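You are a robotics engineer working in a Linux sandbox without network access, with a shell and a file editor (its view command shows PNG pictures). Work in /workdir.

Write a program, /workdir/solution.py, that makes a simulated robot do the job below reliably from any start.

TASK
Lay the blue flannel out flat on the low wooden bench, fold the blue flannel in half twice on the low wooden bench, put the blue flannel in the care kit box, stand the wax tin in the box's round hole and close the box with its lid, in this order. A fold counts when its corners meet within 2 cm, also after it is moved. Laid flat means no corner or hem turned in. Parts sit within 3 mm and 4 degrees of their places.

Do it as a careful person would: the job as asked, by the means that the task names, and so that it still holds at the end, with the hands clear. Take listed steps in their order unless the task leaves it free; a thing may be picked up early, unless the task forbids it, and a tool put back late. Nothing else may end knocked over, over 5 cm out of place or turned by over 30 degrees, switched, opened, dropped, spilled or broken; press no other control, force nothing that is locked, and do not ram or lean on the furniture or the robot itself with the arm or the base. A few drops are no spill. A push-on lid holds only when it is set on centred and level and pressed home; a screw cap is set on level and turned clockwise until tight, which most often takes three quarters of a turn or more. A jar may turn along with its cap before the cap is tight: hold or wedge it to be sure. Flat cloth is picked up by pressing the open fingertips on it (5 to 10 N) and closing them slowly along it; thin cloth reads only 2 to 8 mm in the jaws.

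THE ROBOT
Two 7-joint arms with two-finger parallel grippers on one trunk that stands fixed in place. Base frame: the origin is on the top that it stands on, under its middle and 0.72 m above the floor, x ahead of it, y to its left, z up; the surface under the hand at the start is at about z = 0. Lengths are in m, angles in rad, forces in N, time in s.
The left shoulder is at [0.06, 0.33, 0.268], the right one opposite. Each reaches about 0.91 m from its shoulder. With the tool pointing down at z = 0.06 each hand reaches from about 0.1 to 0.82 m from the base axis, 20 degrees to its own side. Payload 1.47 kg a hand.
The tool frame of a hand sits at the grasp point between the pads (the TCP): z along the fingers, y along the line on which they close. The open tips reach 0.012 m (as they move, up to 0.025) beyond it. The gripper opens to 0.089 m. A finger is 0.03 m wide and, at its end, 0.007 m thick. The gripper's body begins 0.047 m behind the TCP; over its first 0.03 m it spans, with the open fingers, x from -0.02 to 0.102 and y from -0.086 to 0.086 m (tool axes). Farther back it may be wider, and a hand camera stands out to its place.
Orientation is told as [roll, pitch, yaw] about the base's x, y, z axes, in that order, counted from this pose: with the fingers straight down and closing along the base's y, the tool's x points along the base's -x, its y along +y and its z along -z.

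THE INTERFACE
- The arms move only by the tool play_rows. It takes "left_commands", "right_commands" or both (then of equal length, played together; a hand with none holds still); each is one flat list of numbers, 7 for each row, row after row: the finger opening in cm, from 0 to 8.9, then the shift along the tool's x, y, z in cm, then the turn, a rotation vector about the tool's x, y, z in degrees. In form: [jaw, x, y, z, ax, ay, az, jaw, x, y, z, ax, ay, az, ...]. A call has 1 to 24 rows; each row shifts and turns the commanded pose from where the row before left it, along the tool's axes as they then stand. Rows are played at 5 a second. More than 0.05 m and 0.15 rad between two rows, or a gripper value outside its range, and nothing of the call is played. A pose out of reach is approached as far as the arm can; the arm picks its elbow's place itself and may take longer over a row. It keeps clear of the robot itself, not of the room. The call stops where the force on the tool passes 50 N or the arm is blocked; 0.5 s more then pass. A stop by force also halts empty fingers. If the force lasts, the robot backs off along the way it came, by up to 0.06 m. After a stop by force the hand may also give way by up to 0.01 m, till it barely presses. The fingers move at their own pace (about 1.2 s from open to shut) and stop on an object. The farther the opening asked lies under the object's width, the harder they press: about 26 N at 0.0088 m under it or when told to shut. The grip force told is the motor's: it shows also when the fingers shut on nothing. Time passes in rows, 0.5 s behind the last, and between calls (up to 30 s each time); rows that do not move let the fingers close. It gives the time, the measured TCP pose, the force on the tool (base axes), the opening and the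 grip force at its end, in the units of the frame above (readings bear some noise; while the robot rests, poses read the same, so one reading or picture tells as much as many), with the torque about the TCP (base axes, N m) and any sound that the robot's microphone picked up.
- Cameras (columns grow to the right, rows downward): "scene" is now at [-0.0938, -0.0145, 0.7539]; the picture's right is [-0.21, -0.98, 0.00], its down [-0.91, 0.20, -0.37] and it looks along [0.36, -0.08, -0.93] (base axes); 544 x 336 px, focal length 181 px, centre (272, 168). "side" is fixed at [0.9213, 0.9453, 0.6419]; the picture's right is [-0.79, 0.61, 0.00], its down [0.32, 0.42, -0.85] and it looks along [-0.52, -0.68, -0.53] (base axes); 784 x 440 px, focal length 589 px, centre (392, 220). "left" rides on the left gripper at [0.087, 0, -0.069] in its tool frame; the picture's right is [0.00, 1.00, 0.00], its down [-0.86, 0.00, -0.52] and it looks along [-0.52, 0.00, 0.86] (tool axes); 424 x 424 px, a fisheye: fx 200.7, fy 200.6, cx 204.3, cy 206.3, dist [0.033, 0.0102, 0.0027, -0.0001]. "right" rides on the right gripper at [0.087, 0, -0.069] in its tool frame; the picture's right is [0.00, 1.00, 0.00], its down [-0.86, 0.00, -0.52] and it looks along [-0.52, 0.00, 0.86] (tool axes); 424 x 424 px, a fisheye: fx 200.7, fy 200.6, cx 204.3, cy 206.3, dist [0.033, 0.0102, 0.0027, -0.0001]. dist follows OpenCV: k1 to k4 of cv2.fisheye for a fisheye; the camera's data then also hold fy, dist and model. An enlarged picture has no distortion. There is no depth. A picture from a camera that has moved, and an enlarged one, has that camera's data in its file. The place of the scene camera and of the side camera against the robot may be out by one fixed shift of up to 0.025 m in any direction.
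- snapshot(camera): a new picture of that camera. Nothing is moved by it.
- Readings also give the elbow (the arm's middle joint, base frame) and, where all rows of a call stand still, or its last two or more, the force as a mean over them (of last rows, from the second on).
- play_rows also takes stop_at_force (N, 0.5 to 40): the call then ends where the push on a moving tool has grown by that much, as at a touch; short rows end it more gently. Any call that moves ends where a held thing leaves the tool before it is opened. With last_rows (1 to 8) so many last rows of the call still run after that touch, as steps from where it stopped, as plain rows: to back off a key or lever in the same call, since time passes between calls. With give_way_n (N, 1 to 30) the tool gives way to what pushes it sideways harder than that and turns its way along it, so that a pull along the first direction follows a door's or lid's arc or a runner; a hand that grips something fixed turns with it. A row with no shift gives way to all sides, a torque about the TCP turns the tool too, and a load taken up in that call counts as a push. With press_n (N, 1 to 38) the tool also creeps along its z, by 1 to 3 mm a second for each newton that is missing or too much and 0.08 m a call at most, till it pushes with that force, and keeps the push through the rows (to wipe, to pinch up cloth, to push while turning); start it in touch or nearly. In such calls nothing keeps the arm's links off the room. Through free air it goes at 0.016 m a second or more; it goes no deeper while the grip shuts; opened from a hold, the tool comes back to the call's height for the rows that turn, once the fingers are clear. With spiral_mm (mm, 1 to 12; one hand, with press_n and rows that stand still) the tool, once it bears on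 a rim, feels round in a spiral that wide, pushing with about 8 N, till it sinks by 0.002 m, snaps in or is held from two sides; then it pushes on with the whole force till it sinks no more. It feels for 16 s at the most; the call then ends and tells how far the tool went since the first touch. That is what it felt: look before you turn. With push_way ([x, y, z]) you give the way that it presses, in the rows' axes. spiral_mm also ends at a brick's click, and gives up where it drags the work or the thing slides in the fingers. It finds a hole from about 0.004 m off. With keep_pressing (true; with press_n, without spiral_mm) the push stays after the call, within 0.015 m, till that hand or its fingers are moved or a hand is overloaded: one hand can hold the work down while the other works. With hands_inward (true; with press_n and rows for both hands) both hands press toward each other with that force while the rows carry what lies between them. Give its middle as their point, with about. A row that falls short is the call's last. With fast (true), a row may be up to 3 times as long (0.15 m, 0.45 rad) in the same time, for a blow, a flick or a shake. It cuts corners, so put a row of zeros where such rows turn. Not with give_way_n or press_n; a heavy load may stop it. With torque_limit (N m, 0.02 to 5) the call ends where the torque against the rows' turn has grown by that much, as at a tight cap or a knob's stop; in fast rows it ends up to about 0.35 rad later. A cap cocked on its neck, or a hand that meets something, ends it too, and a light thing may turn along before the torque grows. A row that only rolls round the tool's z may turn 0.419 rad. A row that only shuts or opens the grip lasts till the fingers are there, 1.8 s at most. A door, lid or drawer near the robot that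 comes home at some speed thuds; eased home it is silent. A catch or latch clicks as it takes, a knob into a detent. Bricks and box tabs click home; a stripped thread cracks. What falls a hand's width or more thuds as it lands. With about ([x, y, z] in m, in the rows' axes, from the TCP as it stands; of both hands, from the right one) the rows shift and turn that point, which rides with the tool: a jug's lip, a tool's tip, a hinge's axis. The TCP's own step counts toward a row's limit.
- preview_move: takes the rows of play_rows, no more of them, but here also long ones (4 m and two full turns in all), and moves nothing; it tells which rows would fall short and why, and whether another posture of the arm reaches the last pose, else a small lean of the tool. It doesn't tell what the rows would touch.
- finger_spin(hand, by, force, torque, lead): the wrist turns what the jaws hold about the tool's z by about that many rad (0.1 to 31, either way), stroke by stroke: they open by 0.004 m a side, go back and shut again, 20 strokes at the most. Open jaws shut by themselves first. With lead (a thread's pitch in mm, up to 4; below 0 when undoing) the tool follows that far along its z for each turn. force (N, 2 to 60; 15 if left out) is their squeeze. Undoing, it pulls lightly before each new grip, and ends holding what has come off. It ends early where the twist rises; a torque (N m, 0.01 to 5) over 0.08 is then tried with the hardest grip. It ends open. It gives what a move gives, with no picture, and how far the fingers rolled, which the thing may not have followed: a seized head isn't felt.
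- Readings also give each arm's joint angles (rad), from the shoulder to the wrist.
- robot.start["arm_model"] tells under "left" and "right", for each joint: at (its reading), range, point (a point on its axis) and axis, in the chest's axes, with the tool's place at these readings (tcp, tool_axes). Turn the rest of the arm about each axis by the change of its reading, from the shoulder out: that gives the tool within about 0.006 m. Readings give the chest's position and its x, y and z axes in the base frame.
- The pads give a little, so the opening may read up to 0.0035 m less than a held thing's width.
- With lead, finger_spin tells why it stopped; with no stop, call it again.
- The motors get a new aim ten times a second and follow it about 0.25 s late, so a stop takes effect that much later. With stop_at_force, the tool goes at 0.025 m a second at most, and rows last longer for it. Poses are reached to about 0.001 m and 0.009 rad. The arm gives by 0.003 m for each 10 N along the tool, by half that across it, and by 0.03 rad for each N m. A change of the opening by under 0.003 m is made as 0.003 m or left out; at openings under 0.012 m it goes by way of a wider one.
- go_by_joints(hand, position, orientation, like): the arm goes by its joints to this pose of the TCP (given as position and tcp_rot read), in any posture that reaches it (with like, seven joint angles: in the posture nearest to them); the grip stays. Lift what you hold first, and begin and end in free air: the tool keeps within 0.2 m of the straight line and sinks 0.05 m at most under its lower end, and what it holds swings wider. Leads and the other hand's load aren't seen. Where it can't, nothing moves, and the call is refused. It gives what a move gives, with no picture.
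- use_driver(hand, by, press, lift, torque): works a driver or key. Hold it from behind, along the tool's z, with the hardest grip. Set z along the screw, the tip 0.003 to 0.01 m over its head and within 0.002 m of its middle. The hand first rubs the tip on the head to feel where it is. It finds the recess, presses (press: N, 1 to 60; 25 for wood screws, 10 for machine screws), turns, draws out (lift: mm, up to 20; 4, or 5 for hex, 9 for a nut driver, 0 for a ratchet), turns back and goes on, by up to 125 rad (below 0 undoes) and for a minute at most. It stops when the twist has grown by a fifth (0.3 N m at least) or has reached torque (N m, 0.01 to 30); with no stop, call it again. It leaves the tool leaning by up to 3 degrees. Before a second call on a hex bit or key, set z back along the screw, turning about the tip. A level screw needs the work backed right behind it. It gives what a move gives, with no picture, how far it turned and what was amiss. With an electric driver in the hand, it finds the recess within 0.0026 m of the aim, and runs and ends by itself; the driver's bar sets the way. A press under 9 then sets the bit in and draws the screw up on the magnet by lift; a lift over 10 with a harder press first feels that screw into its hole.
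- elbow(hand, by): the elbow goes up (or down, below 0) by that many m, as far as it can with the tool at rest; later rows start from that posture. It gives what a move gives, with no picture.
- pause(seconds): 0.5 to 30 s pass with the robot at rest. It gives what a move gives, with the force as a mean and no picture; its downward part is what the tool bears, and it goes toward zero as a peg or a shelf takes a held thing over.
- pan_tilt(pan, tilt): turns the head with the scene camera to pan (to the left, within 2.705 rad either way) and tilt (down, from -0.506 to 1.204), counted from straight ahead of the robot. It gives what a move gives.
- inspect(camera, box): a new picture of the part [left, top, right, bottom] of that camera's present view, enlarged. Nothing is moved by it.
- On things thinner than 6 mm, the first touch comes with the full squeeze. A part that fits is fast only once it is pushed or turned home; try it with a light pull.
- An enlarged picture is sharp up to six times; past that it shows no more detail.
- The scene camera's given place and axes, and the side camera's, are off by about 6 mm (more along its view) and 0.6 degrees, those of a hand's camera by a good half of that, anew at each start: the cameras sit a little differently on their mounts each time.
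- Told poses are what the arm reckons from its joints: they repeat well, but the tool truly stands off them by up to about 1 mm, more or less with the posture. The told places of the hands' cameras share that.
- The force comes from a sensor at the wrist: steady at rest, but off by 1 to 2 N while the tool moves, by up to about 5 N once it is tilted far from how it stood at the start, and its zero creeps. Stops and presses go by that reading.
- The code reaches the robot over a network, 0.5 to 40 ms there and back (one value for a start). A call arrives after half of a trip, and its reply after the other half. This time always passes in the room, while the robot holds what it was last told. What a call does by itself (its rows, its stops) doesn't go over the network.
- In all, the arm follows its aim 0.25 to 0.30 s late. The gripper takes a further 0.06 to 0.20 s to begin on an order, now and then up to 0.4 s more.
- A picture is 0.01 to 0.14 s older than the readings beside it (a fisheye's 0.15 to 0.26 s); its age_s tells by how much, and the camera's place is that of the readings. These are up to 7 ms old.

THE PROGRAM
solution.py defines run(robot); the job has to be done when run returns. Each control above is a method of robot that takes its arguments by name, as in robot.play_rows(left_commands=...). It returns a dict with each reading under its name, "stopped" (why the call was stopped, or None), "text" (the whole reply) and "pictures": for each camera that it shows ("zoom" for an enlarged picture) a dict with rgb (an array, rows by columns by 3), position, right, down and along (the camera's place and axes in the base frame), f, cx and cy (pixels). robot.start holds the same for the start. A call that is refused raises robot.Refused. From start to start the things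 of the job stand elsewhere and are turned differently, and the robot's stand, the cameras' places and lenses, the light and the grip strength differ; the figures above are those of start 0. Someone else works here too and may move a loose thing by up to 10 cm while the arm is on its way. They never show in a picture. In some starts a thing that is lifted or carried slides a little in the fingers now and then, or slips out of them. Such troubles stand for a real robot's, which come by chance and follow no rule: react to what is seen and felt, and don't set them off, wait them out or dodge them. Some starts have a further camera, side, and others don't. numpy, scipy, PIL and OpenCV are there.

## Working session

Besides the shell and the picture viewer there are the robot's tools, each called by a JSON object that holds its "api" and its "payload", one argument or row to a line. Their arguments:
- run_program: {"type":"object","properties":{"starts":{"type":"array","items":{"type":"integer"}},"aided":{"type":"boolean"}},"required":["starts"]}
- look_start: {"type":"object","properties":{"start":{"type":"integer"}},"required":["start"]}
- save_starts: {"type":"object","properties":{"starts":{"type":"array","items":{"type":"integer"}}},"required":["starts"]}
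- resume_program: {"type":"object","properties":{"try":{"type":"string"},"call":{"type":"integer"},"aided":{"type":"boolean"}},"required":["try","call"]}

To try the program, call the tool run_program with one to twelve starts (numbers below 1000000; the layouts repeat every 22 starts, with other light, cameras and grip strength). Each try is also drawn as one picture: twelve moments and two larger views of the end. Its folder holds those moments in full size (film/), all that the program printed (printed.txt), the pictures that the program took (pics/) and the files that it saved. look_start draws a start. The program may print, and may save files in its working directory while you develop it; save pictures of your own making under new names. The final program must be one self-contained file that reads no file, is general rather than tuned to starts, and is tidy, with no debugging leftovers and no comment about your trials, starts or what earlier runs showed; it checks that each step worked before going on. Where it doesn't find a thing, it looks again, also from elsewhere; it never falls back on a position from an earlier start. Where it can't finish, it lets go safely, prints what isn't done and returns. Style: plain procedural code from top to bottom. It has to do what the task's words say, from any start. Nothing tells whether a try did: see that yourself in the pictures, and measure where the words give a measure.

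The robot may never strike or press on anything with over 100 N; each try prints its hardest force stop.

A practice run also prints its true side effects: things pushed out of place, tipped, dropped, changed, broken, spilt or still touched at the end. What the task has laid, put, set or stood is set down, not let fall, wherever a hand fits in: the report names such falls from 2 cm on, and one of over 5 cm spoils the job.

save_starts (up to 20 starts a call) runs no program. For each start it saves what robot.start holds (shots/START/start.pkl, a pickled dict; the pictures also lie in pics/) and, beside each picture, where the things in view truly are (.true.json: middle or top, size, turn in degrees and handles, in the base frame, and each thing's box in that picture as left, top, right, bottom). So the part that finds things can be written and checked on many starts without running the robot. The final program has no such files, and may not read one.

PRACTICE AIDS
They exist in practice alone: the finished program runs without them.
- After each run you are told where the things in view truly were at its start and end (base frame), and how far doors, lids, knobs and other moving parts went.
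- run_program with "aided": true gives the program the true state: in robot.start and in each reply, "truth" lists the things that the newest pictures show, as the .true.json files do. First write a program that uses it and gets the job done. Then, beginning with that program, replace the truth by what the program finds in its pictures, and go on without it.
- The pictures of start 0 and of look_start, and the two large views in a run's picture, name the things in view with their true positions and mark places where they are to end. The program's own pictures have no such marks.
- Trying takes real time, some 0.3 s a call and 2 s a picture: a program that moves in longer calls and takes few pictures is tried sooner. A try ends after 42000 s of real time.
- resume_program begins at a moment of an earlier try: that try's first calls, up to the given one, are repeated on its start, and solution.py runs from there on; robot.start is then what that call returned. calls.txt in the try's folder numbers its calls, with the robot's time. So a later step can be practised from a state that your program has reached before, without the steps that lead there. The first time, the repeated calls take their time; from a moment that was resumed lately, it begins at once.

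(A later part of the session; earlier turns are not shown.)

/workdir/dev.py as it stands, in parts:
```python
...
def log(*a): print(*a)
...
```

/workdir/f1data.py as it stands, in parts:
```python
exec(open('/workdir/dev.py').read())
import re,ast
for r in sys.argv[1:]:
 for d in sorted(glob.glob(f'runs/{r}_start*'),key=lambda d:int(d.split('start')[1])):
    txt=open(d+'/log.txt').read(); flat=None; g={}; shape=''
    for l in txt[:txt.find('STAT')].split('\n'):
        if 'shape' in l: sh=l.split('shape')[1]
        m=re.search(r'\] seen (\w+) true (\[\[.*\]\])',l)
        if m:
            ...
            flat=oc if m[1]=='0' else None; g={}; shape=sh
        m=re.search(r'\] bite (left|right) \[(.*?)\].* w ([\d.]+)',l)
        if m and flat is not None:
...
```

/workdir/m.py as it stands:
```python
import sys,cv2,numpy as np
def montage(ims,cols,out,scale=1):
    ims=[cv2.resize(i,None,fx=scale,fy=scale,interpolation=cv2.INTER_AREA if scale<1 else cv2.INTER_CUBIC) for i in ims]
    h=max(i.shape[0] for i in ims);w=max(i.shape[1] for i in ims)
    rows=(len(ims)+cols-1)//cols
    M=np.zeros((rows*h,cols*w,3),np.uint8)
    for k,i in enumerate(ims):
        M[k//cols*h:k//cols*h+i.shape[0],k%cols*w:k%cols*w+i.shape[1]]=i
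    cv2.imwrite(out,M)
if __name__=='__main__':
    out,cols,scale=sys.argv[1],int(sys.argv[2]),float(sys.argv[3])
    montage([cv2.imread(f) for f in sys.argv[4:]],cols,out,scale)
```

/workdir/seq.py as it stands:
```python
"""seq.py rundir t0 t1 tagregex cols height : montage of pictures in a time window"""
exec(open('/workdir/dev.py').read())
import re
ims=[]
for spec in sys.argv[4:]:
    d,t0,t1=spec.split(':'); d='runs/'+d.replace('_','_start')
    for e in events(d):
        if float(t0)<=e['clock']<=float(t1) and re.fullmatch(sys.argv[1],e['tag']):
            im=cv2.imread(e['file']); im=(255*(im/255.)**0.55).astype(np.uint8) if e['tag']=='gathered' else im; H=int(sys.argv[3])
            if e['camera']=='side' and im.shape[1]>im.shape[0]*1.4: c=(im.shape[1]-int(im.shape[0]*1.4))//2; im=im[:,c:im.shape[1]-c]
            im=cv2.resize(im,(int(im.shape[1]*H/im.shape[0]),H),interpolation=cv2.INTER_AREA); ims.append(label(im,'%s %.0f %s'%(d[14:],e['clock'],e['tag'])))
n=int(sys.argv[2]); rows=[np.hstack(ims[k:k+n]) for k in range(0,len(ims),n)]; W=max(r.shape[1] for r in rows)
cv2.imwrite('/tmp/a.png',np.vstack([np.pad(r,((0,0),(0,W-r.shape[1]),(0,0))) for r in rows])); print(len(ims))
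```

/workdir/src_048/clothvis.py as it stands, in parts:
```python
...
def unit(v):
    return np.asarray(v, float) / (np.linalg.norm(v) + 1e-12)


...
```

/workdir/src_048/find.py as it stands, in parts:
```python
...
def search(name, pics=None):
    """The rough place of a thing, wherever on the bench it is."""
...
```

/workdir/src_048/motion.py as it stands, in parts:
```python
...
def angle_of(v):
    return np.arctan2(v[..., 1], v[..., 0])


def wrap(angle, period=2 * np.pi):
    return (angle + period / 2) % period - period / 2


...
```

```bash
cd /workdir; cat > f2cent.py <<'E'
exec(open('/workdir/dev.py').read())
import re,ast
rows=[]
for r in sys.argv[1:]:
 for d in sorted(glob.glob(f'runs/{r}_start*'),key=lambda d:int(d.split('start')[1])):
    txt=open(d+'/log.txt').read(); strip=None; g=[]; tw=[]; flat=None
    for l in txt[:txt.find('STAT')].split('\n'):
        m=re.search(r'\] seen (\w+) true (\[\[.*\]\])',l)
        if m:
            oc=np.array(ast.literal_eval(m[2]))
            if strip is not None and len(g)>=2:
                hem=min(g[:2],key=lambda x:np.linalg.norm(x[1][:2]-strip[:,:2].mean(0))); cr=[x for x in g[:2] if x[0]!=hem[0]][0]
                o=np.argsort(strip[:,:2]@unit(strip[0,:2]-strip[np.linalg.norm(strip-strip[0],axis=1).argmax(),:2]))
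                up=[2,3]; low=[1,0]
                if np.linalg.norm(strip[1]-strip[2])>.05: up=[3,0];low=[2,1]
                u=unit(strip[low[1],:2]-strip[low[0],:2])
                f=lambda k:1000*(strip[k,:2]-hem[1][:2])@u
                skewang=np.degrees(wrap(hem[1][3]-angle_of(u)-np.pi/2,np.pi))
                rows.append((hem[2]*1000,'%s %s w%.1f z%.1f lean%.2f | low %4.0f %4.0f off%5.1f | up %4.0f %4.0f off%5.1f | skew%5.1f | cr w%.1f off%5.1f| n%d res %3.0f zc%s'%(d[5:].ljust(12),hem[0][0],hem[2]*1000,hem[1][2]*1000,np.hypot(*hem[1][4:6]),f(low[0]),f(low[1]),(f(low[0])+f(low[1]))/2,f(up[0]),f(up[1]),(f(up[0])+f(up[1]))/2,skewang,cr[2]*1000,1000*(strip[low,:2].mean(0)-cr[1][:2])@u,len(g)//2-1,1000*np.linalg.norm(oc[:,None]-oc[None],axis=-1).max(),(strip[:,2]*1000).astype(int))))
            strip=oc if m[1]=='1' else None; g=[]
        m=re.search(r'\] bite (left|right) \[(.*?)\].* w ([\d.]+)',l)
        if m and strip is not None: g.append((m[1],np.array(m[2].split(),float),float(m[3])))
for r in sorted(rows): print(r[1])
E
python3 f2cent.py 039 040 043 044 047
```

```text
Traceback (most recent call last):
  File "/workdir/f2cent.py", line 12, in <module>
    hem=min(g[:2],key=lambda x:np.linalg.norm(x[1][:2]-strip[:,:2].mean(0))); cr=[x for x in g[:2] if x[0]!=hem[0]][0]
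                                                                                 ~~~~~~~~~~~~~~~~~~~~~~~~~~~~~~~~~~^^^
IndexError: list index out of range
```

```bash
cd /workdir; sed -i 's/if strip is not None and len(g)>=2:/if strip is not None and len(g)>=2 and g[0][0]!=g[1][0]:/' f2cent.py; python3 f2cent.py 039 040 043 044 047
```

```text
039_start17  l w2.3 z2.4 lean0.00 | low -148  146 off -1.1 | up -146  149 off  1.6 | skew -1.2 | cr w3.6 off  1.1| n2 res  32 zc[10  5  3  7]
039_start6   l w2.5 z2.2 lean0.01 | low -147  148 off  0.4 | up -149  149 off  0.2 | skew  0.6 | cr w4.0 off  1.6| n2 res  35 zc[1 1 2 2]
044_start19  l w2.7 z1.9 lean0.00 | low -145  151 off  2.8 | up -147  148 off  0.8 | skew  0.2 | cr w4.0 off  2.2| n2 res  54 zc[1 1 1 4]
047_start16  l w2.7 z2.3 lean0.01 | low -146  149 off  1.6 | up -149  147 off -1.3 | skew  0.3 | cr w2.7 off  3.9| n2 res  28 zc[1 1 1 2]
039_start18  l w2.8 z1.9 lean0.00 | low -149  147 off -1.3 | up -150  147 off -1.7 | skew  1.0 | cr w6.5 off  1.5| n2 res  76 zc[1 1 2 3]
040_start15  l w2.8 z2.1 lean0.01 | low -148  147 off -0.9 | up -148  139 off -4.4 | skew  0.4 | cr w3.2 off  0.2| n2 res  23 zc[ 1  1  3 17]
039_start3   l w2.9 z2.4 lean0.00 | low -146  146 off -0.1 | up -147  150 off  1.4 | skew -2.1 | cr w4.0 off  5.0| n2 res  43 zc[7 3 1 5]
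040_start21  r w2.9 z1.6 lean0.01 | low -146  148 off  0.7 | up -145  150 off  2.6 | skew -0.8 | cr w4.0 off  1.5| n2 res  17 zc[12  5  4  7]
040_start9   r w2.9 z2.2 lean0.01 | low -148  148 off -0.1 | up -147  149 off  0.9 | skew -0.3 | cr w3.5 off -0.5| n3 res  67 zc[10  6  3  7]
043_start3   l w2.9 z2.3 lean0.01 | low -148  150 off  1.3 | up -145  149 off  2.2 | skew  0.4 | cr w4.0 off  1.9| n4 res  86 zc[ 1  1 11  4]
044_start3   r w2.9 z2.2 lean0.01 | low -142  150 off  3.9 | up -149  147 off -1.0 | skew -0.6 | cr w4.0 off  4.9| n2 res  23 zc[3 2 1 1]
043_start20  l w3.1 z2.4 lean0.01 | low -147  150 off  1.2 | up -145  144 off -1.0 | skew  0.2 | cr w3.9 off  2.4| n2 res  17 zc[1 1 8 8]
039_start19  l w3.2 z2.0 lean0.00 | low -148  146 off -1.0 | up -149  147 off -1.2 | skew  2.0 | cr w4.0 off  3.3| n2 res  10 zc[1 1 1 3]
039_start21  l w3.2 z2.1 lean0.01 | low -147  148 off  0.5 | up -149  148 off -0.6 | skew  0.7 | cr w4.0 off  2.2| n3 res  12 zc[1 1 1 3]
040_start17  l w3.3 z2.6 lean0.00 | low -150  145 off -2.5 | up -147  149 off  0.8 | skew -0.8 | cr w5.0 off  0.2| n1 res  98 zc[11  5  3  7]
040_start2   l w3.5 z2.8 lean0.01 | low -149  146 off -1.8 | up -149  149 off -0.4 | skew  2.0 | cr w3.5 off  0.3| n1 res  11 zc[1 1 1 2]
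047_start3   r w3.6 z2.2 lean0.00 | low -142  150 off  4.0 | up -147  148 off  0.5 | skew  1.0 | cr w3.2 off  1.9| n1 res  84 zc[5 2 1 1]
040_start18  r w3.7 z2.8 lean0.01 | low -146  148 off  1.1 | up -146  150 off  2.3 | skew -0.6 | cr w3.7 off  0.7| n1 res  18 zc[11  5  4  7]
043_start16  r w3.9 z2.4 lean0.01 | low -146  149 off  1.3 | up -147  147 off -0.0 | skew -0.5 | cr w3.9 off -0.1| n1 res  65 zc[7 4 2 1]
040_start19  l w4.0 z2.1 lean0.00 | low -147  150 off  1.2 | up -147  148 off  0.1 | skew  1.2 | cr w4.0 off  4.2| n1 res  13 zc[1 1 1 2]
043_start19  l w4.0 z2.2 lean0.01 | low -145  151 off  2.8 | up -146  149 off  1.8 | skew -0.3 | cr w3.6 off  5.1| n1 res  13 zc[1 1 9 5]
043_start8   l w4.0 z2.2 lean0.00 | low -146  148 off  0.7 | up -148  148 off -0.1 | skew  1.1 | cr w3.6 off  2.4| n1 res  24 zc[1 1 3 5]
043_start4   l w4.3 z2.4 lean0.01 | low -148  149 off  0.9 | up -148  147 off -0.6 | skew  0.7 | cr w3.2 off  2.1| n1 res  18 zc[1 1 3 4]
039_start10  l w4.4 z2.2 lean0.00 | low -150  147 off -1.5 | up -150  149 off -0.7 | skew  1.8 | cr w4.0 off  2.2| n1 res   8 zc[1 2 2 2]
039_start13  l w4.4 z2.4 lean0.01 | low -145  150 off  2.4 | up -148  150 off  1.1 | skew  0.3 | cr w3.6 off  5.0| n1 res  11 zc[1 1 1 2]
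039_start16  l w4.5 z2.5 lean0.01 | low -151  148 off -1.7 | up -149  139 off -5.1 | skew  0.1 | cr w3.6 off -1.0| n1 res  21 zc[ 1  1  3 14]
043_start10  l w4.8 z2.2 lean0.01 | low -148  148 off -0.2 | up -148  148 off  0.1 | skew -0.5 | cr w3.2 off  0.3| n1 res  18 zc[1 1 3 5]
043_start13  l w4.8 z2.5 lean0.01 | low -145  151 off  3.0 | up -146  149 off  1.4 | skew  1.0 | cr w3.6 off  6.6| n1 res  13 zc[1 1 3 4]
043_start15  l w4.8 z2.0 lean0.00 | low -145  148 off  1.3 | up -149  148 off -0.2 | skew  1.3 | cr w3.7 off  4.5| n1 res  15 zc[1 1 2 5]
044_start10  l w4.8 z2.1 lean0.01 | low -146  146 off  0.0 | up -150  148 off -0.9 | skew  0.2 | cr w3.2 off  0.8| n1 res  18 zc[1 1 2 3]
044_start16  l w4.8 z2.3 lean0.00 | low -149  150 off  0.3 | up -148  148 off  0.4 | skew  0.6 | cr w4.5 off  1.3| n1 res  18 zc[1 1 2 3]
047_start8   l w4.8 z2.0 lean0.01 | low -147  149 off  0.7 | up -146  147 off  0.4 | skew  0.9 | cr w4.0 off  1.5| n1 res  10 zc[1 1 3 4]
039_start9   l w5.2 z3.0 lean0.01 | low -146  149 off  1.6 | up -148  149 off  0.1 | skew  0.4 | cr w2.9 off  3.9| n1 res  12 zc[1 1 2 3]
044_start13  l w5.2 z2.5 lean0.00 | low -146  149 off  1.6 | up -148  150 off  1.0 | skew  0.4 | cr w3.6 off  4.1| n1 res  13 zc[1 1 1 2]
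039_start2   l w5.3 z2.6 lean0.00 | low -148  146 off -1.2 | up -151  148 off -1.4 | skew  0.5 | cr w3.2 off  1.1| n1 res  11 zc[1 1 2 2]
040_start3   r w5.3 z2.4 lean0.00 | low -147  147 off  0.1 | up -146  148 off  0.9 | skew -2.3 | cr w5.3 off  4.8| n1 res  31 zc[7 4 2 5]
044_start20  l w5.6 z2.5 lean0.00 | low -147  148 off  0.8 | up -148  146 off -0.9 | skew  0.8 | cr w3.6 off  3.5| n1 res  12 zc[1 1 1 3]
040_start10  l w6.0 z2.0 lean0.01 | low -145  148 off  1.2 | up -149  147 off -1.3 | skew  0.4 | cr w3.2 off  0.9| n1 res  13 zc[1 1 3 3]
044_start21  r w6.5 z1.9 lean0.00 | low -144  150 off  3.0 | up -145  149 off  1.8 | skew -0.4 | cr w3.2 off  3.5| n1 res  20 zc[ 6 10  4  1]
```

```bash
cd /workdir; python3 seq.py 'fold landed|zoom' 4 340 048_9:240:260 048_13:240:260 048_19:220:240 048_1:240:265 048_4:240:262 048_8:250:262
```

```text
12
```

View /tmp/a.png

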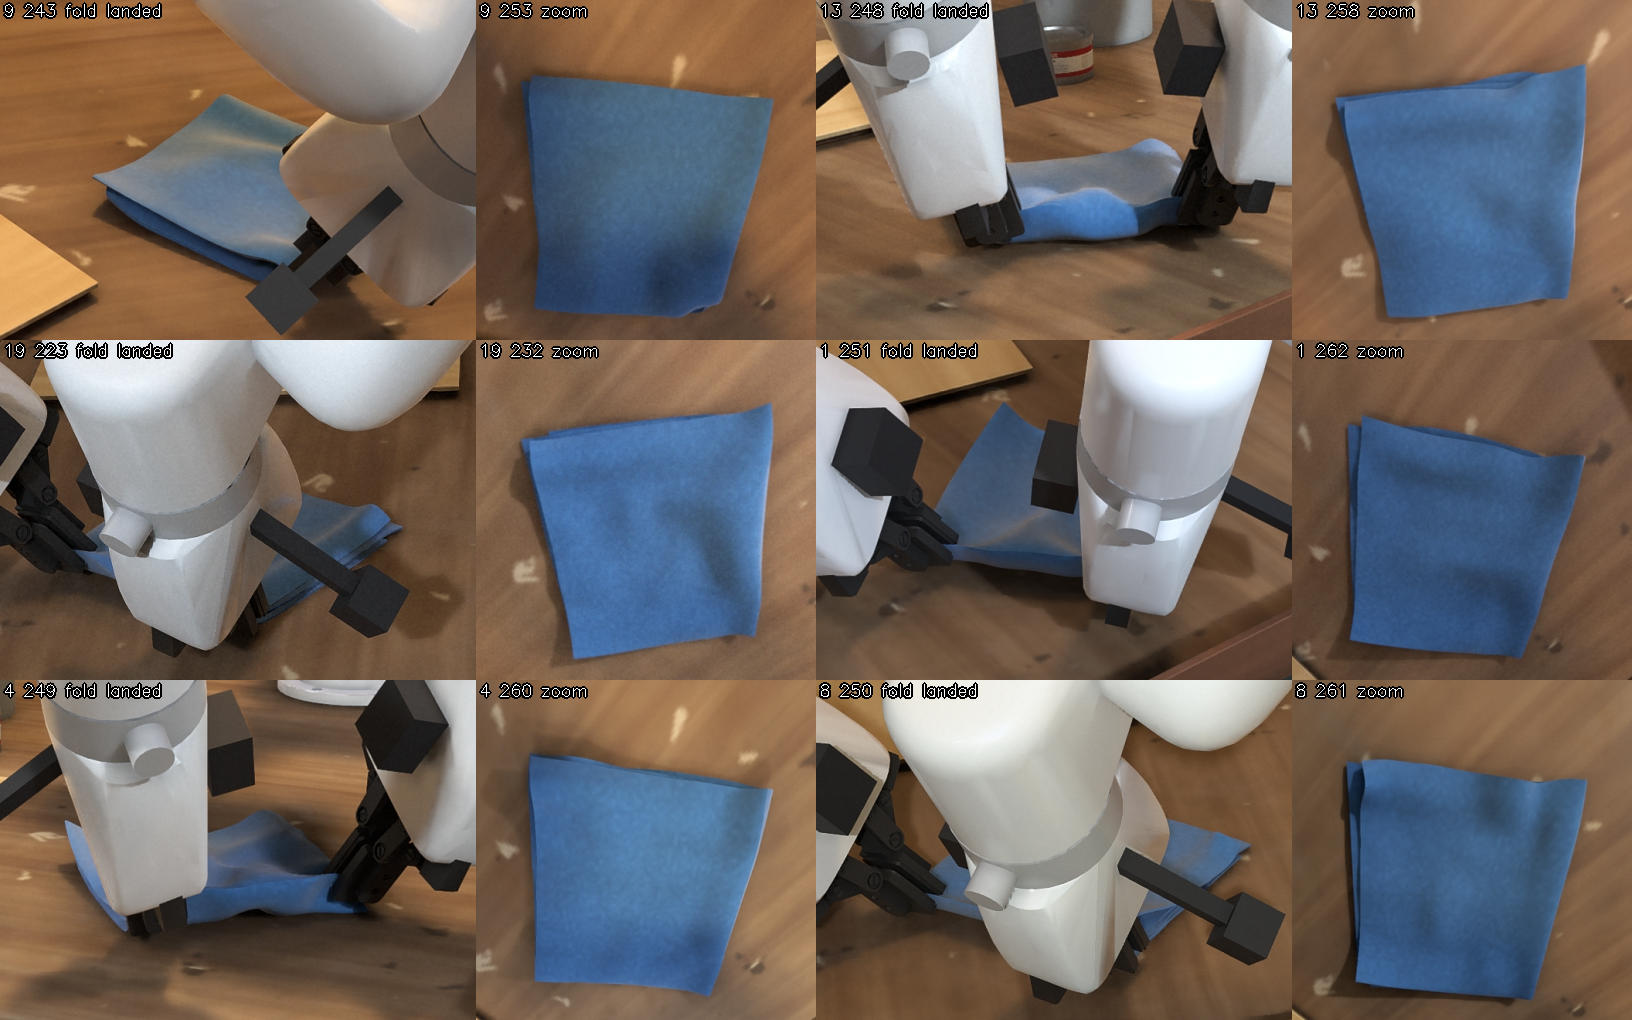

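```bash
cd /workdir && ls && wc -l src/*.py && cat build.py && cat src/e7.py
```

```text
build.py
bz.py
cfeat.py
cfit.py
corners028.pkl
cornerset.py
cornv.py
cpair.py
cs.py
curl.py
cview.py
cz.py
dev.py
dog.py
ed.py
f1data.py
f2acc.py
f2cent.py
f2data.py
f2err.py
flatf.py
folderr.py
foldf.py
g1.py
g2.py
g3.py
gath.py
geo.py
gripv.py
heapv.py
inhand.py
j.py
lab.sh
lay.py
lidh.py
m.py
mkresume.py
mock.py
ov.py
pairf.py
phase.py
pics
pr.py
raw.py
runs
second.py
seq.py
shear.py
shots
sides.py
solution.py
src
src_027
src_028
src_029
src_032
src_033
src_037
src_038
src_039
src_040
src_043
src_044
src_045
src_046
src_048
st.sh
start0
strokez.py
t_fold.py
takev.py
teasev.py
ten.py
tinf.py
tinh.py
tinv.py
tipd.py
tipe.py
tipf.py
tipg.py
tools_ov.py
tops.py
topv.py
v
zoomg.py
    90 src/base.py
   686 src/clothact.py
   197 src/clothvis.py
   131 src/devlog.py
    45 src/e1.py
    30 src/e2.py
   108 src/e3.py
    20 src/e4.py
   155 src/e5.py
    92 src/e6.py
    25 src/e7.py
    85 src/e8.py
    99 src/e9.py
   134 src/find.py
    24 src/head.py
    28 src/l1.py
    44 src/l2.py
    34 src/l3.py
    86 src/l4.py
    73 src/l5.py
   311 src/motion.py
   150 src/plan.py
   213 src/rigid.py
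   178 src/rigidact.py
    10 src/state.py
   125 src/vis.py
  3173 total
import sys,pickle,ast
main=sys.argv[1]; starts=[int(a) for a in sys.argv[2:]]
import os
parts=['head','devlog','vis','clothvis','motion','rigid','plan','find','clothact','rigidact']+(['state'] if main[0]=='l' else [])+[main]
s='\n'.join(open(f'/workdir/src/{p}.py').read() for p in parts)
s=s.replace('XORDER',str([pickle.load(open(f'/workdir/shots/{i}/start.pkl','rb'))['left_position'] for i in starts]))
s=s.replace('XVAR',os.environ.get('VAR','{}'))
ast.parse(s); open('/workdir/solution.py','w').write(s)

ORDER = XORDER

def run(robot):
    ROBOT.update(robot.start, robot=robot)
    k = int(np.argmin(np.linalg.norm(np.array(ORDER) - robot.start["left_position"], axis=1)))
    V.update({"limit": 245, "go on": 0, "tries": 6, "thick": 0.0015, "tease": 0.07, "lead": 12, "draw": 0.007, "along": 0.021,
              "light": 3, **({"drag": 0.010, "roll": 0.3, "in": 0.0055, "twice": 0}, {"drag": 0.013, "roll": 0.2, "in": 0.007, "twice": 0}, {"drag": 0.013, "roll": 0.2, "in": 0.007, "twice": 1})[k % 3]})
    V.update(XVAR)
    log(k, V); print("k", k)
    failed = False
    for part in (survey, pack_flannel, lambda: persist(place_tin, "tin"), lambda: failed or persist(place_lid, "lid")):
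        try:
            part()
        except Trouble as e:
            note_trouble(e); free_hands(); failed = True; V["tries"] = 2
            if part is pack_flannel and not V.get("go on"): break
        except Exception:
            log(traceback.format_exc()); STAT.append(traceback.format_exc()[-150:])
            free_hands(); break
        STAT.append("@%.0f\n" % ROBOT["clock"])
        if ROBOT["clock"] > V["limit"] + 20: break
    travel({})
    log("STAT", *STAT)
    print("real", round(time.time() - T0))
```

```bash
cd /workdir && cat src/head.py src/devlog.py src/motion.py
```

```text
from itertools import combinations, permutations, product

import cv2
import numpy as np
from scipy.ndimage import gaussian_filter1d, map_coordinates, maximum_filter1d
from scipy.optimize import least_squares
from scipy.spatial.transform import Rotation as Rot

HALF_PX = 0.5
HANDS = ("left", "right")
SHOULDER = {"left": np.array([0.06, 0.33]), "right": np.array([0.06, -0.33])}
FINGERS_DOWN = np.diag([-1.0, 1.0, -1.0])
TIP = 0.025                      # the shut fingertips lie this far beyond the TCP
OPEN = 0.089
SIDE = 0.295                     # of the square flannel
ABSENT = 9.0                     # the height, in a plan, of a hand that is not there yet

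ROBOT = {}                       # the robot and its newest readings
JAW = {"left": OPEN, "right": OPEN}
AT = {}                          # where the things were last seen


class Trouble(Exception):
    """A step that could not be finished."""

import pickle, time, traceback
np.set_printoptions(precision=4, suppress=True, linewidth=200)
EVENTS = []
TAG = [""]
SIDECAM = {}
T0 = time.time()

def log(*a):
    with open("log.txt", "a") as f:
        print(f"[{ROBOT.get('clock', 0):6.1f} {time.time() - T0:5.0f}]", *a, file=f)

def note_picture(pic):
    EVENTS.append({"tag": TAG[0], "camera": pic["camera"], "position": pic["position"], "cx": pic["cx"], "clock": ROBOT["clock"], "truth": ROBOT.get("truth"),
                   "mount": {k: v.copy() for k, v in MOUNT.items()}, "pose": {h: measured(h) for h in HANDS}})
    pickle.dump(EVENTS, open("events.pkl", "wb"))

def truth(name):
    for e in [ROBOT] + EVENTS[::-1] + [ROBOT["robot"].start]:
        for t in e.get("truth") or []:
            if t["name"] == name:
                return t

def show(tag, *hands):
    for h in hands or HANDS:
        log(tag, h, measured(h), "F", ROBOT[h + "_wrist_force"], "w", ROBOT[h + "_grip_width"], ROBOT[h + "_grasp_force"], "q", ROBOT[h + "_joint angles"])

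def spy(tag, point, size=0.2):
    start = SIDECAM or ROBOT["robot"].start["pictures"]
    if "side" not in start:
        return
    TAG[0] = tag
    pic = start["side"]
    u, v = project(pic, point)
    r = size * pic["f"] / np.linalg.norm(point - pic["position"])
    box = np.clip([u - r, v - r * 0.56, u + r, v + r * 0.56], 0, [784, 440, 784, 440])
    if box[2] - box[0] > 20 and box[3] - box[1] > 10:
        picture("side", box)
    t = truth("blue flannel")
    log(tag, "true", t["own_corners"], t["top_z"], t["lies_open"])

STAT = []
V = {}

def check(name, place, share):
    t = truth({"box": "care kit box", "lid": "maple box lid", "tin": "red wax tin"}[name])
    if t:
        log("check", name, TAG[0], "share %.2f" % share, "err mm", ((place[:2] - t["centre"][:2]) * 1000).round(1), "deg", np.degrees(wrap(place[2] - np.radians(t["yaw"]), np.pi)).round(1) * (name != "tin"),
            "z", place[3].round(4), place[4:], "true", t["centre"], t["tilt"])

def cloth_stat(shown, view):
    t = truth("blue flannel")
    text = "\n %.0fs s%s a%.2f" % (ROBOT["clock"], shown, view["area"] / SIDE**2)
    if t:
        oc = np.array(t["own_corners"])
        d = np.sort(np.linalg.norm(oc[:, None] - oc[None], axis=-1)[np.triu_indices(4, 1)])
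        log("seen", shown, "true", t["own_corners"], t["lies_open"], t["top_z"])
        d = (d * 1000).round().astype(int)
        if d[0] > 240: text += " D%.0f/%.0f" % (1000 * (np.linalg.norm(oc[0] - oc[2]) - np.linalg.norm(oc[1] - oc[3])), 1000 * skew(view) * (1 if corner_name(corners_of(view)[0]) in "02" else -1))
        text += " %s o%.2f z%.0f" % (d[-1:] if d[-1] < 120 else d[:2] if d[1] < 120 else d[:4], t["lies_open"], t["top_z"] * 1000)
    STAT.append(text + ":")

def note_bite(hands):
    for hand in hands:
        show("bite", hand)
    STAT.append("/".join("%s%.1f" % (hand[0], width(hand) * 1000) for hand in hands))

def corner_name(point):
    t = truth("blue flannel")
    if not t:
        return "?"
    d = np.linalg.norm(np.array(t["own_corners"])[:, :2] - point, axis=1)
    return str(d.argmin()) if d.min() < 0.012 else "x"

def note_corners(corners):
    log("corners", [(corner_name(c["point"]), c["point"], round(c["doubt"], 1)) for c in corners])

def note_pair(corners, first, held):
    STAT.append("pair(%s)" % " ".join(h[0] + corner_name(corners[h]["point"]) + "*" * (h == first) for h in HANDS) + "drag%.0f" % (1000 * np.linalg.norm(held[:2] - corners[first]["grip"][:2])))

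def note_trouble(trouble):
    log(traceback.format_exc())
    STAT.append("!! " + str(trouble).replace("the commanded pose", "|").split("|")[0][:90])

def note_call(name):
    if name not in ("snapshot", "inspect"):
        with open("moves.txt", "a") as f:
            print("%.1f" % ROBOT["clock"], name, *[x for h in HANDS for x in (h[0], measured(h)[:4].round(3), np.round(ROBOT[h + "_joint angles"], 2), ROBOT[h + "_grip_width"], ROBOT[h + "_grasp_force"])], file=f)

def note_gather(grips, hem_hand=None):
    TAG[0] = "gathered"
    for hand in HANDS:
        show("gathered", hand); log("torque", ROBOT[hand + "_torque"])
    picture(hem_hand or "left", (130, 200, 290, 360))
    t = truth("blue flannel")
    if t:
        a, b = grips["left"][:2], grips["right"][:2]
        oc = np.array(t["own_corners"])
        STAT.append("sym" + ",".join("%.0f" % (1000 * v) for v in cross(unit(a - b), oc[:, :2] - a)))

def note_stack(view, expected):
    if expected < 1 or not squarely(view) or view["area"] > 0.6 * SIDE**2 or "creases" not in AT:
        return
    corners = corners_of(view)
    order = np.argsort(corners @ np.sum(AT["creases"], 0))[:1 if len(AT["creases"]) == 2 else 2]
    boxed = point_gaps(AT["flannel"], footprint("box")) < 0
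    for k in order:
        out = unit(unit(corners[k] - corners[k - 1]) + unit(corners[k] - corners[k - 3]))
        at = corners[k] - 0.012 * out
        yaw = best_turn("left", pose(at, 0.1, angle_of(-out), 0), 2 * np.pi)[3]
        for tag, height, ahead in (("stack above", 0.19, 0.0), ("stack aslant", 0.155, 0.11))[len(AT["creases"]) == 1:2 - boxed]:
            TAG[0] = "stack plain"
            try:
                pic = look_down(at, height, yaw, ahead=ahead)
            except Trouble:
                continue
            TAG[0] = tag
            enlarged(pic, np.c_[rectangle(at, 0, (0.06, 0.06)), np.full(4, 0.005)])

def stack_stat():
    t = truth("blue flannel")
    if t:
        oc = np.array(t["own_corners"])
        q = 1000 * (oc[:, :2] - oc[:, :2].mean(0))
        w, c = AT["creases"][-1], AT["creases"][0]
        STAT.append(" ".join("%d(%.0f %.0f z%.0f)" % (k, -q[k] @ w, -q[k] @ c, 1000 * oc[k, 2]) for k in range(4)))

def note_view(hand, tag):
    TAG[0] = "take " + tag
    show(tag, hand)
    picture(hand, (130, 200, 290, 360))

# ---------------------------------------------------------------- moving
# A pose is [x, y, z, yaw, lean x, lean y, opening]: the place of the shut fingertips, the unwrapped turn about the
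# vertical, a lean as a level rotation vector, and the finger opening.

STILL = np.array([0.003, 0.003, 0.003, 0.02, 0.02, 0.02])


def call(name, **arguments):
    try:
        reply = getattr(ROBOT["robot"], name)(**arguments)
    except ROBOT["robot"].Refused as refusal:
        raise Trouble("refused: %s" % refusal)
    ROBOT.update(reply)
    note_call(name)
    return reply


def other(hand):
    return HANDS[hand == "left"]


def heading(angle):
    return np.stack([np.cos(angle), np.sin(angle)], -1)


def angle_of(v):
    return np.arctan2(v[..., 1], v[..., 0])


def wrap(angle, period=2 * np.pi):
    return (angle + period / 2) % period - period / 2


def left_of(v):
    return np.stack([-v[..., 1], v[..., 0]], -1)


def pose(xy, z, yaw, jaw, toward=(0.0, 0.0)):
    """toward: the level direction that the wrist leans to, as long as the lean in rad."""
    xy, toward = np.asarray(xy, float), np.asarray(toward)
    return np.stack(np.broadcast_arrays(xy[..., 0], xy[..., 1], z, yaw, -toward[..., 1], toward[..., 0], jaw), -1)


def toward_of(p):
    return -left_of(p[..., 4:6])


def tool_axes(p):
    return (Rot.from_rotvec([p[4], p[5], 0]) * Rot.from_euler("z", p[3])).as_matrix() @ FINGERS_DOWN


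def pose_of(tip, axes, about, jaw):
    """The pose of fingertips with these tool axes, its yaw within half a turn of about."""
    lean = np.cross([0, 0, 1.0], -axes[:, 2])
    lean = unit(lean) * np.arctan2(np.linalg.norm(lean), -axes[2, 2])
    upright = Rot.from_rotvec(-lean).as_matrix() @ axes @ FINGERS_DOWN
    return np.r_[tip, about + wrap(angle_of(upright[:2, 0]) - about), lean[:2], jaw]


def measured(hand):
    axes = Rot.from_euler("xyz", ROBOT[hand + "_tcp_rot"]).as_matrix() @ FINGERS_DOWN
    tip = np.array(ROBOT[hand + "_position"]) + TIP * axes[:, 2]
    wrist = ROBOT[hand + "_joint angles"][6] * (1 if hand == "left" else -1)
    return pose_of(tip, axes, angle_of(tip[:2] - SHOULDER[hand]) - np.pi + wrist, JAW[hand])


def width(hand):
    return ROBOT[hand + "_grip_width"]


def holds(hand):
    return JAW[hand] == 0 and width(hand) > 0.0008


def must(stopped):
    if stopped:
        raise Trouble(stopped)


def changed(p, xy=None, z=None, yaw=None, jaw=None, toward=None):
    return pose(p[:2] if xy is None else xy, p[2] if z is None else z, p[3] if yaw is None else yaw,
                p[6] if jaw is None else jaw, toward_of(p) if toward is None else toward)


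def play(tracks, **options):
    """Plays rows of poses, one list for each hand that moves."""
    rows = {}
    for hand, track in tracks.items():
        track = [measured(hand)] + list(track)
        axes = [tool_axes(p) for p in track]
        tcp = [p[:3] - TIP * a[:, 2] for p, a in zip(track, axes)]
        rows[hand] = [[np.clip(track[k + 1][6], 0, OPEN) * 100, *(axes[k].T @ (tcp[k + 1] - tcp[k]) * 100),
                       *Rot.from_matrix(axes[k].T @ axes[k + 1]).as_rotvec(degrees=True)] for k in range(len(track) - 1)]
    for first in range(0, len(rows[hand]), 24):
        part = {hand: np.round(r[first:first + 24], 4) for hand, r in rows.items()}
        reply = call("play_rows", **{hand + "_commands": r.ravel().tolist() for hand, r in part.items()}, **options)
        JAW.update({hand: r[-1, 0] / 100 for hand, r in part.items()})
        if reply["stopped"]:
            log("stopped", reply["stopped"])
            return reply["stopped"]
    for hand, track in tracks.items():
        if np.linalg.norm((measured(hand) - track[-1])[:3]) > 0.012 and "press_n" not in options:
            log("fell short", hand, track[-1], reply["text"])
            return "the %s hand fell short" % hand
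    return None


def move(paths, step=0.04, turn=0.13, jaw_step=1.0, rest=0, **options):
    """Moves one hand or both through the given poses in straight lines; tells why it was stopped, if it was."""
    paths = {hand: np.vstack([measured(hand), path]) for hand, path in paths.items()}
    tracks = {hand: [] for hand in paths}
    steps = np.broadcast_to(step, len(next(iter(paths.values()))) - 1)
    for k, length in enumerate(steps):
        count = 1
        for path in paths.values():
            d = path[k + 1] - path[k]
            count = max(count, np.linalg.norm(d[:3]) / length, np.linalg.norm(d[3:6]) / turn, abs(d[6]) / jaw_step)
        count = int(np.ceil(count - 1e-6))
        for hand, path in paths.items():
            tracks[hand] += list(np.linspace(path[k], path[k + 1], count + 1)[1:])
    return play({hand: track + track[-1:] * rest for hand, track in tracks.items()}, **options)


def segment_gap(a, b, c, d):
    """Distance between the segments ab and cd; below zero where they cross."""
    def to_segment(p, s, t):
        along = np.clip(((p - s) * (t - s)).sum(-1) / (((t - s) ** 2).sum(-1) + 1e-12), 0, 1)
        return np.linalg.norm(p - s - along[..., None] * (t - s), axis=-1)
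    gap = np.minimum(np.minimum(to_segment(a, c, d), to_segment(b, c, d)), np.minimum(to_segment(c, a, b), to_segment(d, a, b)))
    crossing = (cross(b - a, c - a) * cross(b - a, d - a) < 0) & (cross(d - c, a - c) * cross(d - c, b - c) < 0)
    return np.where(crossing, -gap, gap)


def reach_room(hand, xy, leaning=0.0):
    """How far inside its working range a hand is at this place: upright, or reaching that much farther by leaning."""
    out = np.linalg.norm(xy - SHOULDER[hand], axis=-1)
    return np.min([0.71 + leaning - out, out - 0.25, np.linalg.norm(xy - SHOULDER[other(hand)], axis=-1) - 0.19, np.linalg.norm(xy, axis=-1) - 0.16], 0)


def pair_room(left, right):
    apart = segment_gap(SHOULDER["left"], left, SHOULDER["right"], right) - 0.10
    return np.minimum(np.minimum(reach_room("left", left), reach_room("right", right)), apart)


def hand_balls(hand, p):
    """Balls that enclose a hand and its forearm: centres and radii."""
    linkage = 0.025 + p[6] / 2
    local = np.array([[0, 0, -0.015, 0.02], [0, linkage, -0.06, 0.02], [0, -linkage, -0.06, 0.02], [0, 0.02, -0.1, 0.04],
                      [0, -0.02, -0.1, 0.04], [0, 0.02, -0.14, 0.04], [0, -0.02, -0.14, 0.04], [0, 0, -0.2, 0.047], [0, 0, -0.26, 0.05],
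                      [0.094, 0, -0.11, 0.025], [0.06, 0, -0.135, 0.015], [-0.036, 0, -0.125, 0.023]])
    centres = p[:3] + local[:, :3] @ tool_axes(p).T
    back = np.r_[SHOULDER[hand], 0.55] - centres[8]
    forearm = centres[8] + np.outer([0.076, 0.15, 0.22, 0.29], unit(back))
    return np.vstack([centres, forearm]), np.r_[local[:, 3], [0.058] * 4]


def hands_gap(left, right):
    (a, ra), (b, rb) = hand_balls("left", left), hand_balls("right", right)
    return (np.linalg.norm(a[:, None] - b[None], axis=-1) - ra[:, None] - rb[None]).min()


def way_gap(left, right):
    """The least gap between the hands along two paths that are followed together."""
    return min(hands_gap(a, b) for k in range(len(left) - 1)
               for a, b in zip(np.linspace(left[k], left[k + 1], 9), np.linspace(right[k], right[k + 1], 9)))


def wrist_turn(hand, p):
    """About how far the last joint is turned from its middle in a pose."""
    out = p[..., :2] - SHOULDER[hand]
    return p[..., 3] - angle_of(out) + np.pi - 1.6 * cross(out, toward_of(p)) / np.linalg.norm(out, axis=-1)


def wrist_room(hand, path):
    """How far the wrist stays from the ends of its turn along a path."""
    return 3.05 - np.abs(wrist_turn(hand, np.asarray(path))).max()


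def leaned(hand, p):
    """The pose with the wrist leaned toward the shoulder as far as the reach asks."""
    out = p[:2] - SHOULDER[hand]
    short = np.linalg.norm(out) - (0.056 + np.sqrt(0.649**2 - (p[2] + 0.004) ** 2))
    lacking = min(short / 0.24, 0.6) + toward_of(p) @ unit(out)
    return p if short <= 0 else changed(p, toward=toward_of(p) - unit(out) * max(lacking, 0))


def within_reach(hand, p):
    wrist = p[:3] - 0.325 * tool_axes(p)[:, 2]
    return np.hypot(np.linalg.norm(wrist[:2] - SHOULDER[hand]) - 0.076, wrist[2] - 0.321) < 0.645


def turned(path, by):
    return np.asarray(path) + [0, 0, 0, by, 0, 0, 0]


def best_turn(hand, path, period=np.pi):
    """The path with the hand turned by whole periods so that the wrist has room and least to turn."""
    now = measured(hand)[3]
    choices = [turned(path, k * period) for k in range(-8, 9)]
    return min(choices, key=lambda c: abs(np.atleast_2d(c)[0, 3] - now) - 30 * min(wrist_room(hand, c) - 0.4, 0))


def best_turns(paths):
    """As best_turn for two hands, which also have to keep clear of each other; None where they can't. A hand that holds
    something stays turned as it is."""
    choices = {hand: [c for c in (turned(paths[hand], k * np.pi) for k in ([0] if holds(hand) else range(-5, 6))) if wrist_room(hand, c) > 0.1]
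               for hand in HANDS}
    best, least = None, np.inf
    for left, right in product(choices["left"], choices["right"]):
        gap = way_gap(left, right)
        cost = -300 * min(gap - 0.025, 0) + sum(abs(c[0, 3] - measured(hand)[3]) - 20 * min(wrist_room(hand, c) - 0.4, 0)
                                                for hand, c in zip(HANDS, (left, right)))
        if gap > 0.004 and cost < least:
            best, least = {"left": left, "right": right}, cost
    return best


def within_turn(hand, xy, yaw):
    toward = angle_of(xy - SHOULDER[hand])
    return np.clip(yaw, toward - 5.6, toward - 0.65)


def parked(hand):
    xy, now = SHOULDER[hand] + 0.33 * heading(-0.6 if hand == "right" else 0.45), measured(hand)
    return pose(xy, 0.2, within_turn(hand, xy, now[3]), now[6])


def arc(hand, start, end):
    """About the poses that a hand passes when its joints turn evenly from one pose to the other."""
    path, out = np.linspace(start, end, 12), np.array([start[:2], end[:2]]) - SHOULDER[hand]
    path[:, :2] = SHOULDER[hand] + np.linspace(*np.linalg.norm(out, axis=1), 12)[:, None] * heading(np.linspace(*angle_of(out), 12))
    return path


def go(hand, p):
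    """Brings a hand to a pose by its joints, with the elbow above the line from the shoulder to the hand."""
    if (np.abs(p - measured(hand))[:6] < STILL).all() and abs(ROBOT[hand + "_joint angles"][2]) < 0.2:
        return
    axes, out, sign = tool_axes(p), angle_of(p[:2] - SHOULDER[hand]), -1 if hand == "left" else 1
    try:
        stopped = call("go_by_joints", hand=hand, position=(p[:3] - TIP * axes[:, 2]).tolist(),
                       orientation=Rot.from_matrix(axes @ FINGERS_DOWN).as_euler("xyz").tolist(),
                       like=[sign * out, 0.1, 0, 2.1, 0, 0.9, sign * (out - p[3] - np.pi)])["stopped"]
    except Trouble as refusal:
        log("refused", hand, p, refusal)
        STAT.append("refused")
        stopped = move({hand: arc(hand, measured(hand), changed(p, jaw=JAW[hand]))[1:]})
    if stopped:
        raise Trouble("the %s hand was stopped on its way: %s" % (hand, stopped))


def route_gap(route):
    """The least gap between the hands when they go to these poses one after the other."""
    at, least = {hand: measured(hand) for hand in HANDS}, np.inf
    for hand, goal in route:
        for at[hand] in arc(hand, at[hand], goal)[1:]:
            least = min(least, hands_gap(at["left"], at["right"]))
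    return least


def travel(goals):
    """Brings hands to new poses, well above the bench and clear of each other. An empty hand that has no goal steps aside."""
    goals = {**{hand: parked(hand) for hand in HANDS if not holds(hand)}, **goals}
    legs, aside = list(goals.items()), [(hand, parked(hand)) for hand in goals]
    routes = [before + after for before in ([], aside[:1], aside[1:], aside, aside[::-1]) for after in (legs, legs[::-1])]
    now = {hand: measured(hand) for hand in HANDS}
    last = hands_gap(*({**now, **goals}[hand] for hand in HANDS))
    route = max(routes, key=lambda route: min(route_gap(route), 0.03, last - 0.002))
    if route_gap(route) < min(0.0, hands_gap(now["left"], now["right"]) - 0.002):
        raise Trouble("the hands would meet")
    for hand, goal in route:
        go(hand, goal)


def picture(camera, box=None):
    reply = call("snapshot", camera=camera) if box is None else call("inspect", camera=camera, box=[int(v) for v in box])
    pic = dict(reply["pictures"][camera if box is None else "zoom"], camera=camera)
    note_picture(pic)
    return pic


def enlarged(pic, points):
    """A new, enlarged picture of the part of a camera's present view that holds these points."""
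    uv = project(pic, points)
    size = np.clip(np.ptp(uv, axis=0).max(), 72, 420)
    corner = np.clip((uv.min(0) + uv.max(0) - size) / 2, 0, 423 - size)
    return picture(pic["camera"], [*corner, *(corner.astype(int) + int(size))])


def look_pose(hand, xy, height, yaw, ahead=None, aside=0.0):
    """The pose that holds the hand's camera at this height with the place that far ahead of it and to its left, or as near
    to that as the robot's own body allows."""
    ahead = 0.13 * height if ahead is None else ahead
    xy = xy + (0.087 - ahead) * heading(yaw) - aside * left_of(heading(yaw))
    for post, least in ((np.zeros(2), 0.17), (SHOULDER[other(hand)], 0.23), (SHOULDER[hand], 0.25)):
        xy = post + unit(xy - post) * max(np.linalg.norm(xy - post), least)
    return leaned(hand, pose(xy, height - 0.094, within_turn(hand, xy, yaw), OPEN))


def look_from(hand, p):
    travel({hand: p})
    play({hand: [changed(measured(hand), jaw=OPEN)]})
    return picture(hand)


def look_down(xy, height, yaw=None, **offsets):
    """A picture from the left hand above a place."""
    xy = np.asarray(xy, float)[:2]
    yaw = within_turn("left", xy, measured("left")[3] if yaw is None else yaw)
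    return look_from("left", look_pose("left", xy, height, yaw, **offsets))
```

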